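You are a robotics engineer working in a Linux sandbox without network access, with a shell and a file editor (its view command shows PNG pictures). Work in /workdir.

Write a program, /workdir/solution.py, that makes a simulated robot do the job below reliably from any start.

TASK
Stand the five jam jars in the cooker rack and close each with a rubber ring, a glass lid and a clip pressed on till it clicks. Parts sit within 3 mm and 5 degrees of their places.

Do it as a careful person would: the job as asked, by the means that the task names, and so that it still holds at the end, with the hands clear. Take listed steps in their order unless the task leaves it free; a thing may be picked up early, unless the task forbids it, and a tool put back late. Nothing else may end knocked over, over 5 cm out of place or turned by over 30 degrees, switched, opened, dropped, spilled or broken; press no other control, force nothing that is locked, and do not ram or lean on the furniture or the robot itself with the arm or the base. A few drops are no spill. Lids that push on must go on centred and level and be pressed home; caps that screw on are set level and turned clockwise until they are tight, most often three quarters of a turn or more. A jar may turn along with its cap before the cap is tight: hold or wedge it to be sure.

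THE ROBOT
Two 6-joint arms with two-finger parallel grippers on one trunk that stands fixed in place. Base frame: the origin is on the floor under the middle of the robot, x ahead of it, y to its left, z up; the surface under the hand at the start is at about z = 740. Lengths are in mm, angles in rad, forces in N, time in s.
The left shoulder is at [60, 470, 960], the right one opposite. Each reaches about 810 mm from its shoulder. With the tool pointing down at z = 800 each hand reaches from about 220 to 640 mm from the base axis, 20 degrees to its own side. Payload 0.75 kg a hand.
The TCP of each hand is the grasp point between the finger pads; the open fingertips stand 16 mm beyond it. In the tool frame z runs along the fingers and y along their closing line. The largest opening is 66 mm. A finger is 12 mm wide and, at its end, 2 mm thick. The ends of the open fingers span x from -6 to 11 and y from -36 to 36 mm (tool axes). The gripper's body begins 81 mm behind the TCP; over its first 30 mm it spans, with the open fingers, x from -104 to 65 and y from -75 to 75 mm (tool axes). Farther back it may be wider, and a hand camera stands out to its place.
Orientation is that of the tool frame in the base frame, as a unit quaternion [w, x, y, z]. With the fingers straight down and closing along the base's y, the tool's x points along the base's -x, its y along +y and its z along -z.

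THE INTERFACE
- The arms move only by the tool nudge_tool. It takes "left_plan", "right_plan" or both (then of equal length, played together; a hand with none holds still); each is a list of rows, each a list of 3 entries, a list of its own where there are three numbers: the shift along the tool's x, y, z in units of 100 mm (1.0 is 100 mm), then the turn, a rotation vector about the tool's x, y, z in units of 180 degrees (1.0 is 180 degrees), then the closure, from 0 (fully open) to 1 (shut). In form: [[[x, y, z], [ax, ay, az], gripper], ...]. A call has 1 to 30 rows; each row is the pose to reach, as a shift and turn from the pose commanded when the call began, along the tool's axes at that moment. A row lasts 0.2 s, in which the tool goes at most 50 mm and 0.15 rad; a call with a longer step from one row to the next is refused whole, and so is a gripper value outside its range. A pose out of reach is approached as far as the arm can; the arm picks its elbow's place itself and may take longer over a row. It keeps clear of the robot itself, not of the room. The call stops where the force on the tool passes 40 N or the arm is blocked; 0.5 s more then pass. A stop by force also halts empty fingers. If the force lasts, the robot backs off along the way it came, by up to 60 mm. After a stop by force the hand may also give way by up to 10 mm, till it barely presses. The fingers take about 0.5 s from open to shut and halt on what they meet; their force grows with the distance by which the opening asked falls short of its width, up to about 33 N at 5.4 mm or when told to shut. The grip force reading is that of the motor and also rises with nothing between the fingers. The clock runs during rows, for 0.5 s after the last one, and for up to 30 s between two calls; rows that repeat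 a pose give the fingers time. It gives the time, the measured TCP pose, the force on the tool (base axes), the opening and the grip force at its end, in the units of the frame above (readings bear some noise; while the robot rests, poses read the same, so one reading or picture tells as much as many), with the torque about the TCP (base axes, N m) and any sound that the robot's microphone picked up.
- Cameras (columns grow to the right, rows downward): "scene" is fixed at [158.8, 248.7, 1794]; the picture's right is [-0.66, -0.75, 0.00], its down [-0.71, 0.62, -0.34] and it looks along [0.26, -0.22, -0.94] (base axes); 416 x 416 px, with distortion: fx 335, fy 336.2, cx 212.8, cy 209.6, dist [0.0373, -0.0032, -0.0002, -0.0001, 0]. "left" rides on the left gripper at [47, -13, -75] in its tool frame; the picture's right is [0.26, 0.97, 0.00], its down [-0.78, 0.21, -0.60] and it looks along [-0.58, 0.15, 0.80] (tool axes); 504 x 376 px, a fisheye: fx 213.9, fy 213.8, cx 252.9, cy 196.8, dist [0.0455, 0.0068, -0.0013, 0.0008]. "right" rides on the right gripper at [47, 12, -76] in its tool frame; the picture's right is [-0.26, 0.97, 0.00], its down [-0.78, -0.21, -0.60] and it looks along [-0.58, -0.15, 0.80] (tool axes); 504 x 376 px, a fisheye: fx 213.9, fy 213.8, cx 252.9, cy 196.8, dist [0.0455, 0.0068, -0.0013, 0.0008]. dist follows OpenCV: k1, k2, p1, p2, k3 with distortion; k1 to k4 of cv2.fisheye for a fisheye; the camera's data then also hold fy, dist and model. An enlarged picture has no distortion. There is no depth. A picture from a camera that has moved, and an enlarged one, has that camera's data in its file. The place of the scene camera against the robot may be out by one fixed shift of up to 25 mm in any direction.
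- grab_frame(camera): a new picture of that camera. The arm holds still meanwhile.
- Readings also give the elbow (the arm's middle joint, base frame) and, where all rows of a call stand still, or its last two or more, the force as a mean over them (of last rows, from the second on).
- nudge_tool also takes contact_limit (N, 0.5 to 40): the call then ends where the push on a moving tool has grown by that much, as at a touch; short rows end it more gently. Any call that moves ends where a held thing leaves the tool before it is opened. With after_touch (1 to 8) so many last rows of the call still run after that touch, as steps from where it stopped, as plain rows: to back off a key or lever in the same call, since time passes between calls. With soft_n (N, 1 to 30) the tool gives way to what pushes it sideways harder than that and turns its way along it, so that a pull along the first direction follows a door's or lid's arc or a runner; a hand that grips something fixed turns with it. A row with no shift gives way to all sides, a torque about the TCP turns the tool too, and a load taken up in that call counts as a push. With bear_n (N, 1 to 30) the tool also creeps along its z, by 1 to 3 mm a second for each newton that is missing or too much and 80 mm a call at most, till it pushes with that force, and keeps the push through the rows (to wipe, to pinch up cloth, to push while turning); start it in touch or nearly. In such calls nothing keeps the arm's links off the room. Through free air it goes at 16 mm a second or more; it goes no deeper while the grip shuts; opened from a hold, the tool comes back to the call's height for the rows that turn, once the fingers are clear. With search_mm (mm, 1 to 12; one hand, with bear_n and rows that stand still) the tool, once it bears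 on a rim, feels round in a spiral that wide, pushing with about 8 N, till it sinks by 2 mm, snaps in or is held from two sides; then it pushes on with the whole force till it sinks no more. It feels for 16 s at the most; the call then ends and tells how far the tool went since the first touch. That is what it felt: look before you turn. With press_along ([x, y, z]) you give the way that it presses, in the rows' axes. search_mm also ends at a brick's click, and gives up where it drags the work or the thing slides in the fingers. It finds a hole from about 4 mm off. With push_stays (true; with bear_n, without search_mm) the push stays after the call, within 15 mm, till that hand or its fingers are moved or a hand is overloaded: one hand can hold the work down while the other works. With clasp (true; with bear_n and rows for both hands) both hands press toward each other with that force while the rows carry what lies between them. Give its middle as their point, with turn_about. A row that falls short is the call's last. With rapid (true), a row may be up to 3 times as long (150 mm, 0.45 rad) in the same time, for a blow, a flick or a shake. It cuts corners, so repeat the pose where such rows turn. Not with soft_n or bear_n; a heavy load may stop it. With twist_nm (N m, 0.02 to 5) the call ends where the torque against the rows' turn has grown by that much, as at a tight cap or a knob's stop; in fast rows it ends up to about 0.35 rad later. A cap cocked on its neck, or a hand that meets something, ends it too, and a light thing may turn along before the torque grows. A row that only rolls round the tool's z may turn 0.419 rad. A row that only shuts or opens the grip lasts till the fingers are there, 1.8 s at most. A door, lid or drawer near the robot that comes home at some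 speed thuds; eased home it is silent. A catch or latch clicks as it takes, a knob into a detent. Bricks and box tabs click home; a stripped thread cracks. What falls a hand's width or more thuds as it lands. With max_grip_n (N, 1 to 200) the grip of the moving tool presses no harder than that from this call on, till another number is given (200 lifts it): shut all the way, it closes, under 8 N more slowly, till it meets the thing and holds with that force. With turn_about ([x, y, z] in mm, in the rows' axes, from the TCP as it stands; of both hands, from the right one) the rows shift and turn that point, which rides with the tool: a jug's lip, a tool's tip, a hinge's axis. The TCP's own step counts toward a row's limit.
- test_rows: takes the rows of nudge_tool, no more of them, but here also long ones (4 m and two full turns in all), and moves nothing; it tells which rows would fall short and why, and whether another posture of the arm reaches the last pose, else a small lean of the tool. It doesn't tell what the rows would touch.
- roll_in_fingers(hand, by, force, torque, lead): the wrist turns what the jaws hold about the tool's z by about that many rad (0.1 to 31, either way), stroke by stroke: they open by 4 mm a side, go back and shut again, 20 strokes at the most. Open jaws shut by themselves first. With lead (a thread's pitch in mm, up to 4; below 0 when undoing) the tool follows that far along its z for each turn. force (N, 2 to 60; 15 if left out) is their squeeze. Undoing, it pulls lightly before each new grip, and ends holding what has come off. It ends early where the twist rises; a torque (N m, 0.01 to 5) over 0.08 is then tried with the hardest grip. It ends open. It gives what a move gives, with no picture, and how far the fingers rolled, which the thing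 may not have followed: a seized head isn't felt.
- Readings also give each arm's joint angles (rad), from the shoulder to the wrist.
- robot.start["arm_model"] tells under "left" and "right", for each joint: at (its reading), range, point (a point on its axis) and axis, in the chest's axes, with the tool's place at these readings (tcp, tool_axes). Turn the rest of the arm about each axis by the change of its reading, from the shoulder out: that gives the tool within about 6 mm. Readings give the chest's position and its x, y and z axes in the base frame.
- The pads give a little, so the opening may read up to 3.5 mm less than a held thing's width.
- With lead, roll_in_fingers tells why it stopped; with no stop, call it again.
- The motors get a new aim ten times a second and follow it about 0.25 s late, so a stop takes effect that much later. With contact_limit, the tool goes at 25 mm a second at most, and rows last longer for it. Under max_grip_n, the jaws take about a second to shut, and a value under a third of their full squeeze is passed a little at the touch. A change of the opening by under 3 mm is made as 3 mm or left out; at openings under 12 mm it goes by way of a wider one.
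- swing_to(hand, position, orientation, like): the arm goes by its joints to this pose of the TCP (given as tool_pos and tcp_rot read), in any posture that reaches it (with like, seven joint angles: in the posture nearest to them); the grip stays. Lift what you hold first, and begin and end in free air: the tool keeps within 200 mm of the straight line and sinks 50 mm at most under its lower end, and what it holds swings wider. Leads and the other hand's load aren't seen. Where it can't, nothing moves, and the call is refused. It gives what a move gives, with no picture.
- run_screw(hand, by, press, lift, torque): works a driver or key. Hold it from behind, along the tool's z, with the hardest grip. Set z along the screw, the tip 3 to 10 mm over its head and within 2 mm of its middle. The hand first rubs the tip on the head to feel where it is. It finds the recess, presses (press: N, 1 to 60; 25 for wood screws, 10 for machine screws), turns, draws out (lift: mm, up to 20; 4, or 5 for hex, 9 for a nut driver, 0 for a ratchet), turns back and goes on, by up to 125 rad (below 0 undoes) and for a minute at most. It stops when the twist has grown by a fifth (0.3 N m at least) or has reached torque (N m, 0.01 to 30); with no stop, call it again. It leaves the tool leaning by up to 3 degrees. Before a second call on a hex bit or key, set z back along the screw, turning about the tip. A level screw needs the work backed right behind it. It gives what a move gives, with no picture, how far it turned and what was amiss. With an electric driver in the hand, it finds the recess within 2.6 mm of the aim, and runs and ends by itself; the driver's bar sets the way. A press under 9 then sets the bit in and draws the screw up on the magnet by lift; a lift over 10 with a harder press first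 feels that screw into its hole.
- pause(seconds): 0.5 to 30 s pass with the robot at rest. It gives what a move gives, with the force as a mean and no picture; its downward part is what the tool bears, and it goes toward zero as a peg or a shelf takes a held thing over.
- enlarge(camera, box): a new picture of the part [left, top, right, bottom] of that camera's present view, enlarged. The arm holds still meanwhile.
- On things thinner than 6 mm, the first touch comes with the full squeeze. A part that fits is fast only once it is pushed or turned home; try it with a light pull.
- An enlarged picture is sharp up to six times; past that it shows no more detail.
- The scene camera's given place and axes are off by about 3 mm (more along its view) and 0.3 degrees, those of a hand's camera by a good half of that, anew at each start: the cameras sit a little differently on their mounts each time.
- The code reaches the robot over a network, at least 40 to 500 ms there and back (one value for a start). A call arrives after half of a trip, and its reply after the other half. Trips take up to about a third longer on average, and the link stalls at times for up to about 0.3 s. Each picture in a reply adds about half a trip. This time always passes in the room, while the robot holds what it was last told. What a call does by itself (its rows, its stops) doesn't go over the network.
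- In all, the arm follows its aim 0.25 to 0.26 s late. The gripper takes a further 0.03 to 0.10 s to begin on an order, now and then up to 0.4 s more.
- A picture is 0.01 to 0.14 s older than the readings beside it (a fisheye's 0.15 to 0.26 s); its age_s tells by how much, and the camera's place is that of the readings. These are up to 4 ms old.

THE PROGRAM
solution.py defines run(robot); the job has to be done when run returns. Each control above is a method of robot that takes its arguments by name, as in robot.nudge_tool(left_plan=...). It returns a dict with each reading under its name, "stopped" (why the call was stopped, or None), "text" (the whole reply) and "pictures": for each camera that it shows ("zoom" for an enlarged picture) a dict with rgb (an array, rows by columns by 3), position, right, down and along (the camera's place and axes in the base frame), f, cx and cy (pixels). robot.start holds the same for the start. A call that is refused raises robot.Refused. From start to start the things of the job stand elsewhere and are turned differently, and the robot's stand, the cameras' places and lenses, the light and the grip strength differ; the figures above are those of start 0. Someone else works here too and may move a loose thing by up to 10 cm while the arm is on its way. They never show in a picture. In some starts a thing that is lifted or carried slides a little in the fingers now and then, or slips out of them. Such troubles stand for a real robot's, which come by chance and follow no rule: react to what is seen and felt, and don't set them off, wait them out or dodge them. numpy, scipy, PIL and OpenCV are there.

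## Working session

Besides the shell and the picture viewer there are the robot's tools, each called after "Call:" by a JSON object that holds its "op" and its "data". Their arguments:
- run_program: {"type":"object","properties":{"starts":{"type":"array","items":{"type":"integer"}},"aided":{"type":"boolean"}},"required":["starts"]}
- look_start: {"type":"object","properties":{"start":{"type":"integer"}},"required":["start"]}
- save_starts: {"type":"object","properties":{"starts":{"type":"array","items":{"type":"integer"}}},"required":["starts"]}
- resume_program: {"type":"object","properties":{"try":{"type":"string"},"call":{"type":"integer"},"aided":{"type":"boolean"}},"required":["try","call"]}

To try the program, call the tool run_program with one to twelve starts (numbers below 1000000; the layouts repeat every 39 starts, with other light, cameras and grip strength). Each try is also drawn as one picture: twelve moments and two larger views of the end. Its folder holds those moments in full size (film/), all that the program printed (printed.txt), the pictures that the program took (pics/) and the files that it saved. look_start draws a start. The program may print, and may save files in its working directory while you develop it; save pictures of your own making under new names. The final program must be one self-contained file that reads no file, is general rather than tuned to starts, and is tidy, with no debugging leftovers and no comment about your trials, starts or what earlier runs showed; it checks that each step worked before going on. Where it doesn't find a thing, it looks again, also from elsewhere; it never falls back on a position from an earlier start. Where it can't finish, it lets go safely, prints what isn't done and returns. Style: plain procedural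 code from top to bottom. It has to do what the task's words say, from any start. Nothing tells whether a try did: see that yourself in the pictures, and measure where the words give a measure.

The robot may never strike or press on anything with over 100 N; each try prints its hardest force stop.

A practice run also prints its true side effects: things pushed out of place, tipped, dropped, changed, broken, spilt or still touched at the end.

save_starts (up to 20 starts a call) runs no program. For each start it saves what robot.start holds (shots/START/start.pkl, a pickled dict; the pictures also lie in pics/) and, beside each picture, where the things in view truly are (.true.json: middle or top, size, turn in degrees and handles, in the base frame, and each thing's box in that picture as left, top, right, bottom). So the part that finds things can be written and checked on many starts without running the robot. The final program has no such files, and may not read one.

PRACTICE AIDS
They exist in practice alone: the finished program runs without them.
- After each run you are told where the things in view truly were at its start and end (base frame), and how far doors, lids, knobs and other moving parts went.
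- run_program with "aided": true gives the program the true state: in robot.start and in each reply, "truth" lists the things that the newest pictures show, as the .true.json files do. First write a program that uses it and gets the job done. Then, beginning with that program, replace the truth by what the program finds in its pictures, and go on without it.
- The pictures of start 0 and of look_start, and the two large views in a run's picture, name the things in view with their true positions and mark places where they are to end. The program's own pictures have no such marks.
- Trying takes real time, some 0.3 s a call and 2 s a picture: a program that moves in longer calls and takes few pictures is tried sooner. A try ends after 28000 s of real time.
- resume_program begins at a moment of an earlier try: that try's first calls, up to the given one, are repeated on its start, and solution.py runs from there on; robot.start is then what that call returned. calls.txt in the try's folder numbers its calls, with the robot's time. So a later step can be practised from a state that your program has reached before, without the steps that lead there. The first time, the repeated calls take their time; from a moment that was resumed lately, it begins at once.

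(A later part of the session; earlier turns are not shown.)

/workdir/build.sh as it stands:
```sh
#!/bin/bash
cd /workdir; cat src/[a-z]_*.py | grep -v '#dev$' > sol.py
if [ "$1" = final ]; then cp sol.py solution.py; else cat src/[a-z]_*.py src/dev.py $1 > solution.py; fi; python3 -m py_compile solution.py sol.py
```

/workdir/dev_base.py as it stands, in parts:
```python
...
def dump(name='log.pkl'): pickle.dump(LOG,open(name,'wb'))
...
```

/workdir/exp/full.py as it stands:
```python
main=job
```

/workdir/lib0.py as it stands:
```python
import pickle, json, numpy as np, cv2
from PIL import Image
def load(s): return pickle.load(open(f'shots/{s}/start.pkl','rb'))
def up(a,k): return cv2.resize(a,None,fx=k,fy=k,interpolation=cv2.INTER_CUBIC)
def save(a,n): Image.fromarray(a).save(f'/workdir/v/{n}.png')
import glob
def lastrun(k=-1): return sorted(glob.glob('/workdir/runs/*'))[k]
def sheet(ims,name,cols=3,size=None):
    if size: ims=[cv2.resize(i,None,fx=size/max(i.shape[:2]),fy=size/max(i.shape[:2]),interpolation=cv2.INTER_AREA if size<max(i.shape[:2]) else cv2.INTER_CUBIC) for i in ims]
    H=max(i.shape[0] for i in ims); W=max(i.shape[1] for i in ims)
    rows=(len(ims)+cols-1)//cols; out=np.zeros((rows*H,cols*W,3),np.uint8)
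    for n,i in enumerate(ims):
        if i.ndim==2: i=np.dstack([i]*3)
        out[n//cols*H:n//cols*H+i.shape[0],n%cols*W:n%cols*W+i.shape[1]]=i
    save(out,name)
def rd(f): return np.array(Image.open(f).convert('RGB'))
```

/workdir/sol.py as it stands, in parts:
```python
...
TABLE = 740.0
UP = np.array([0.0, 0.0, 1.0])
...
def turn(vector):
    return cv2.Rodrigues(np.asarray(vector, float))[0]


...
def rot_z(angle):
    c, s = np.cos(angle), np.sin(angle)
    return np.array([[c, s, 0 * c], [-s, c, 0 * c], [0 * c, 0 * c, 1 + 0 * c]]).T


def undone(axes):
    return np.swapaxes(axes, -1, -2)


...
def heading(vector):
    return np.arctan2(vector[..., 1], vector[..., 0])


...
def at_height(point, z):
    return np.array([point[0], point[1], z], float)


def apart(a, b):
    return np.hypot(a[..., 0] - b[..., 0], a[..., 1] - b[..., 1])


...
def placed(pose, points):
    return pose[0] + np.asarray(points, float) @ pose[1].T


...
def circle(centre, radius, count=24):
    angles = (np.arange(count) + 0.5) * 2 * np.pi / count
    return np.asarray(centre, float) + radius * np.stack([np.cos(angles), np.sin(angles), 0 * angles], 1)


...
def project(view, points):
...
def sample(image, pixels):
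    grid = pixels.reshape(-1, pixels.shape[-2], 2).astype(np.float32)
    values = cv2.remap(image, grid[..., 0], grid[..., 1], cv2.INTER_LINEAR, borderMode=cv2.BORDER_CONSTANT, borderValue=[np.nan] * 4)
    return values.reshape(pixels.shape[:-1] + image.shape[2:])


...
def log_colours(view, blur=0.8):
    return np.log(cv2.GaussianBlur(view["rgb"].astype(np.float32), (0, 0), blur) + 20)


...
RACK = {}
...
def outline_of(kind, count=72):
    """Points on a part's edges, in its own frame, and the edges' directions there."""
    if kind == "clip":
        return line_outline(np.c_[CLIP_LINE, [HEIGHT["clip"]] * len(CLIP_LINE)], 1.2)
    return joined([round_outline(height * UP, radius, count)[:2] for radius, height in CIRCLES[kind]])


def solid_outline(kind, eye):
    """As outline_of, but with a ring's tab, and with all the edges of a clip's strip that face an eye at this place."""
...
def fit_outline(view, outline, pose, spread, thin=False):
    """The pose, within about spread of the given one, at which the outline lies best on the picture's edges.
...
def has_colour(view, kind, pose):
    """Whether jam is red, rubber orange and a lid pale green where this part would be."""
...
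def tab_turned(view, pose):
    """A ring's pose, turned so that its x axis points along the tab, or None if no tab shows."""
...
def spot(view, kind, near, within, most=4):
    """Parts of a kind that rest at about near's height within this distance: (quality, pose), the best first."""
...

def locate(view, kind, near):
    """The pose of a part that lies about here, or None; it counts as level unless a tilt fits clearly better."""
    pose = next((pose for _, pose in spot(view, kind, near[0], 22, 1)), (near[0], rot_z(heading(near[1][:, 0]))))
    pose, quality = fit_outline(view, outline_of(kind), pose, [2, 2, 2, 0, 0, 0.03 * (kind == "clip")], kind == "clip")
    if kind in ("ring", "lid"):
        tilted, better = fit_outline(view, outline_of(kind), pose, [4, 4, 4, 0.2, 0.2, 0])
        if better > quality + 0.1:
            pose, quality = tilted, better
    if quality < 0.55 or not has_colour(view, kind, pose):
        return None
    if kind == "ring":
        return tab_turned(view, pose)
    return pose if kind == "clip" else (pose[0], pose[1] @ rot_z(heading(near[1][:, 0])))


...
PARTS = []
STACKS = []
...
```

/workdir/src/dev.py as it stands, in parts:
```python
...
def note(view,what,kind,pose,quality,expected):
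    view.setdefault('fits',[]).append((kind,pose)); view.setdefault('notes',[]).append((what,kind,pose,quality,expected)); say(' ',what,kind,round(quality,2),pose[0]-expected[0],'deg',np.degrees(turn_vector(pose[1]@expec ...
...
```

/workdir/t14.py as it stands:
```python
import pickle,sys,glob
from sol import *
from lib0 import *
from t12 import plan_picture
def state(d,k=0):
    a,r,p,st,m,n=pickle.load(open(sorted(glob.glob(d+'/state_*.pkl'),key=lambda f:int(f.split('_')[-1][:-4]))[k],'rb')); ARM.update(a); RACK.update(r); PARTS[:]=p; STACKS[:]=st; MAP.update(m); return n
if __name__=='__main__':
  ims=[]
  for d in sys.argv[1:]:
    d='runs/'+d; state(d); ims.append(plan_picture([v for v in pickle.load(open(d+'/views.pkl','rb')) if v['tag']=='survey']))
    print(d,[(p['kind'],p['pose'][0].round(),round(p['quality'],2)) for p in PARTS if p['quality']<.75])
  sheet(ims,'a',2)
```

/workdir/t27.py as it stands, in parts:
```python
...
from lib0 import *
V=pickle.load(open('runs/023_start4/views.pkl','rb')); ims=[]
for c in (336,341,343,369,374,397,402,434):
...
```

View /workdir/v/a.png

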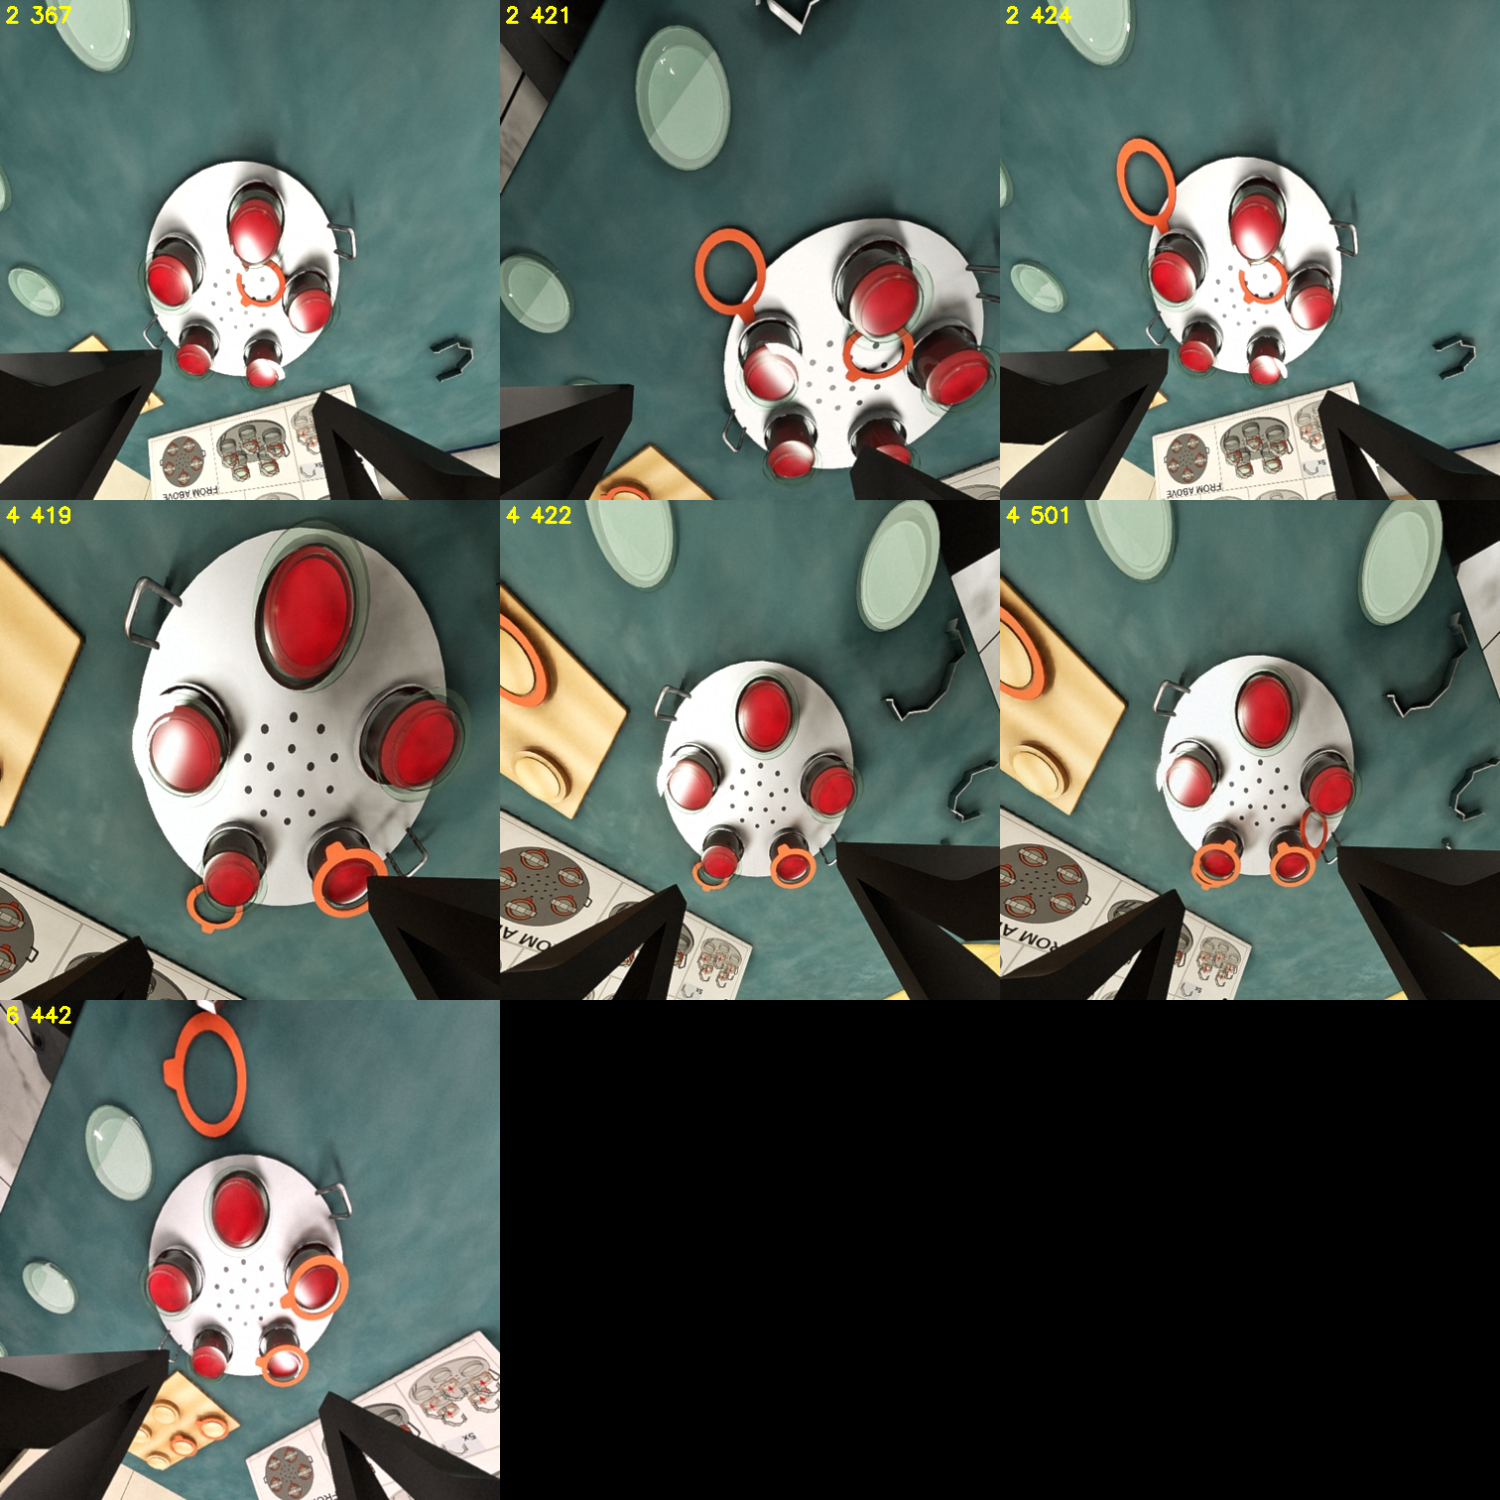

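```bash
cd /workdir && python3 - <<'E'
p='src/c_parts.py'; s=open(p).read()
a=s.index('def locate(view, kind, near):')
s=s[:a]+'''def stray_ring(view, near, within, known=()):
    """The pose of a ring that lies or leans any way about here, from its colour, leaving out the known rings; or None."""
    colours, rng = log_colours(view), np.random.default_rng(2)
    orange = np.float32((colours[..., 0] - colours[..., 1] > 0.35) & (colours[..., 1] - colours[..., 2] > 0.18))
    for pose in known:
        for radius in (21, 25, 29):
            cv2.polylines(orange, [project(view, placed(pose, circle(UP, radius))).clip(-9999, 9999).astype(np.int32)], True, 0,
                          int(6 * view["f"] / np.linalg.norm(pose[0] - view["place"])) + 1)
    points = near + rng.uniform([-within - 25, -within - 25, -45], [within + 25, within + 25, 70], (600, 600, 3))
    points = points[sample(orange, project(view, points)) > 0.5]
    if len(points) < 50:
        return None
    band, beside = circle(UP, 24.6), np.vstack([circle(UP, 18), circle(UP, 31.5)])
    tilts = rot_z(rng.uniform(0, 2 * np.pi, 30000)) @ (1.45 * rng.uniform(0, 1, (30000, 1)) ** 2 * [1, 0, 0])[..., None]
    tries = np.c_[rng.choice(points, 30000) - Rotation.from_rotvec(tilts[..., 0]).apply(rng.choice(band, 30000)), tilts[..., 0]]
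    for scale in (1, 0.7, 0.5, 0.35, 0.2, 0.1):
        axes = Rotation.from_rotvec(tries[:, 3:]).as_matrix()
        on, off = (np.nan_to_num(sample(orange, project(view, tries[:, None, :3] + ring @ undone(axes)))).mean(1) for ring in (band, beside))
        lowest = tries[:, 2] - 28 * np.hypot(axes[:, 2, 0], axes[:, 2, 1])
        scores = on - off - 0.0005 * (lowest - TABLE) - (lowest < TABLE - 4) - (apart(tries, near) > within)
        best = tries[np.argsort(-scores)[:100]]
        tries = np.repeat(best, 60, 0) + scale * rng.normal(0, [2.5, 2.5, 4, 0.12, 0.12, 0], (6000, 6))
    if scores.max() < 0.4:
        return None
    pose, quality = fit_outline(view, outline_of("ring"), (best[0, :3], turn(best[0, 3:])), [3, 3, 4, 0.12, 0.12, 0])
    note(view, "stray %.2f" % scores.max(), "ring", pose, quality, (0 * UP, np.eye(3)))  #dev
    return (tab_turned(view, pose) or pose) if quality > 0.45 else None


def locate(view, kind, near):
    """The pose of a part that lies about here, or None; it counts as level unless a tilt fits clearly better."""
    yaw = rot_z(heading(near[1][:, 0]))
    starts = [(near[0], yaw)] + [pose for _, pose in spot(view, kind, near[0], 22, 1)]
    pose, quality = max((fit_outline(view, outline_of(kind), start, [2.5, 2.5, 2, 0, 0, 0.05 * (kind == "clip")], kind == "clip")
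                         for start in starts), key=lambda fit: fit[1])
    for start in [pose] + [near] * (near[1][2, 2] < 0.999):
        tilted, better = fit_outline(view, outline_of(kind), start, [4, 4, 4, 0.2, 0.2, 0], kind == "clip")
        if better > quality + 0.1:
            pose, quality = tilted, better
    note(view, "sight", kind, pose, quality, (near[0], near[1] if kind == "clip" else np.eye(3)))  #dev
    if quality < 0.55 or not has_colour(view, kind, pose):
        return None
    if kind != "clip":
        pose = pose[0], pose[1] @ rot_z(heading(near[1][:, 0] @ pose[1]))
    return (tab_turned(view, pose) or pose) if kind == "ring" else pose
'''
open(p,'w').write(s)
E
./build.sh exp/full.py; cat > t28.py <<'E'
import pickle,sys,time
from sol import *
from lib0 import *
from t14 import state
np.set_printoptions(precision=1,suppress=True,linewidth=200)
ims=[]; OUTP={}
for r,calls in (('023_start2',(367,421,424,672)),('023_start4',(419,422,496,501,546)),('023_start6',(439,442))):
    state('runs/'+r,1); A=pickle.load(open(f'again_{r}.pkl','rb'))
    for v in A:
        if v['call'] in calls:
            known=[]; t=time.time(); im=v['rgb'].copy()
            for st in STACKS:
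                p=at_height(st['place'],808),np.eye(3)
                if has_colour(v,'ring',p): known.append(p)
            known+=[p['pose'] for p in PARTS if p['kind']=='ring']
            while (p:=stray_ring(v,RACK['centre'],190,known)) is not None and len(known)<14:
                known.append(p); OUTP.setdefault(r,[]).append((v['call'],p)); print(r,v['call'],p[0],'tilt',np.degrees(np.arccos(p[1][2,2])).round(),np.degrees(heading(p[1][:,2])).round(),'tab',np.degrees(heading(p[1][:,0])).round(),'%.1fs'%(time.time()-t))
                for q in project(v,placed(p,solid_outline('ring',UP)[0][::6])): cv2.circle(im,tuple(np.int32(q.round())),1,(0,0,255),-1)
            cv2.putText(im,f"{r[-1]} {v['call']}",(5,22),0,.7,(255,255,0),2); ims.append(im)
sheet(ims,'a',4,400); pickle.dump(OUTP,open('strays.pkl','wb'))
E
OMP_NUM_THREADS=1 timeout 500 python3 t28.py
```

```text
023_start2 367 [497.5  76.8 759. ] tilt 19.0 -56.0 tab 1.0 0.4s
023_start2 421 [379.5  12.7 745.1] tilt 13.0 -172.0 tab -11.0 0.3s
023_start2 421 [501.2  76.9 752.5] tilt 19.0 -73.0 tab 179.0 0.5s
023_start2 424 [379.8  13.4 745.9] tilt 10.0 -173.0 tab -11.0 0.3s
023_start2 424 [497.1  77.6 762.8] tilt 22.0 -39.0 tab 1.0 0.5s
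023_start2 672 [379.8  13.2 745.5] tilt 10.0 -179.0 tab -10.0 0.3s
023_start2 672 [497.1  77.4 763.4] tilt 23.0 -47.0 tab 123.0 0.6s
023_start2 672 [600.3  26.7 751.1] tilt 53.0 -10.0 tab 162.0 0.8s
023_start4 419 [551.9 -39.5 740.6] tilt 6.0 8.0 tab 11.0 0.3s
023_start4 422 [546.7 -42.1 749.2] tilt 20.0 -2.0 tab 0.0 0.3s
023_start4 496 [413.5  29.1 752.4] tilt 36.0 169.0 tab 42.0 0.3s
023_start4 496 [550.8 -32.7 741.6] tilt 14.0 4.0 tab -117.0 0.5s
023_start4 496 [457.  -28.3 797.5] tilt 85.0 53.0 tab 150.0 0.8s
023_start4 501 [408.   36.2 759.5] tilt 49.0 162.0 tab 43.0 0.3s
023_start4 546 [407.3  34.8 761.8] tilt 49.0 160.0 tab -130.0 0.3s
023_start6 439 [313.5  82.8 742.8] tilt 15.0 -175.0 tab -129.0 0.3s
023_start6 439 [500.5  37.4 788.7] tilt 76.0 54.0 tab 162.0 0.6s
023_start6 442 [314.1  82.8 743.7] tilt 8.0 101.0 tab -129.0 0.3s
023_start6 442 [538.4  27.  796.5] tilt 52.0 159.0 tab -124.0 0.6s
```

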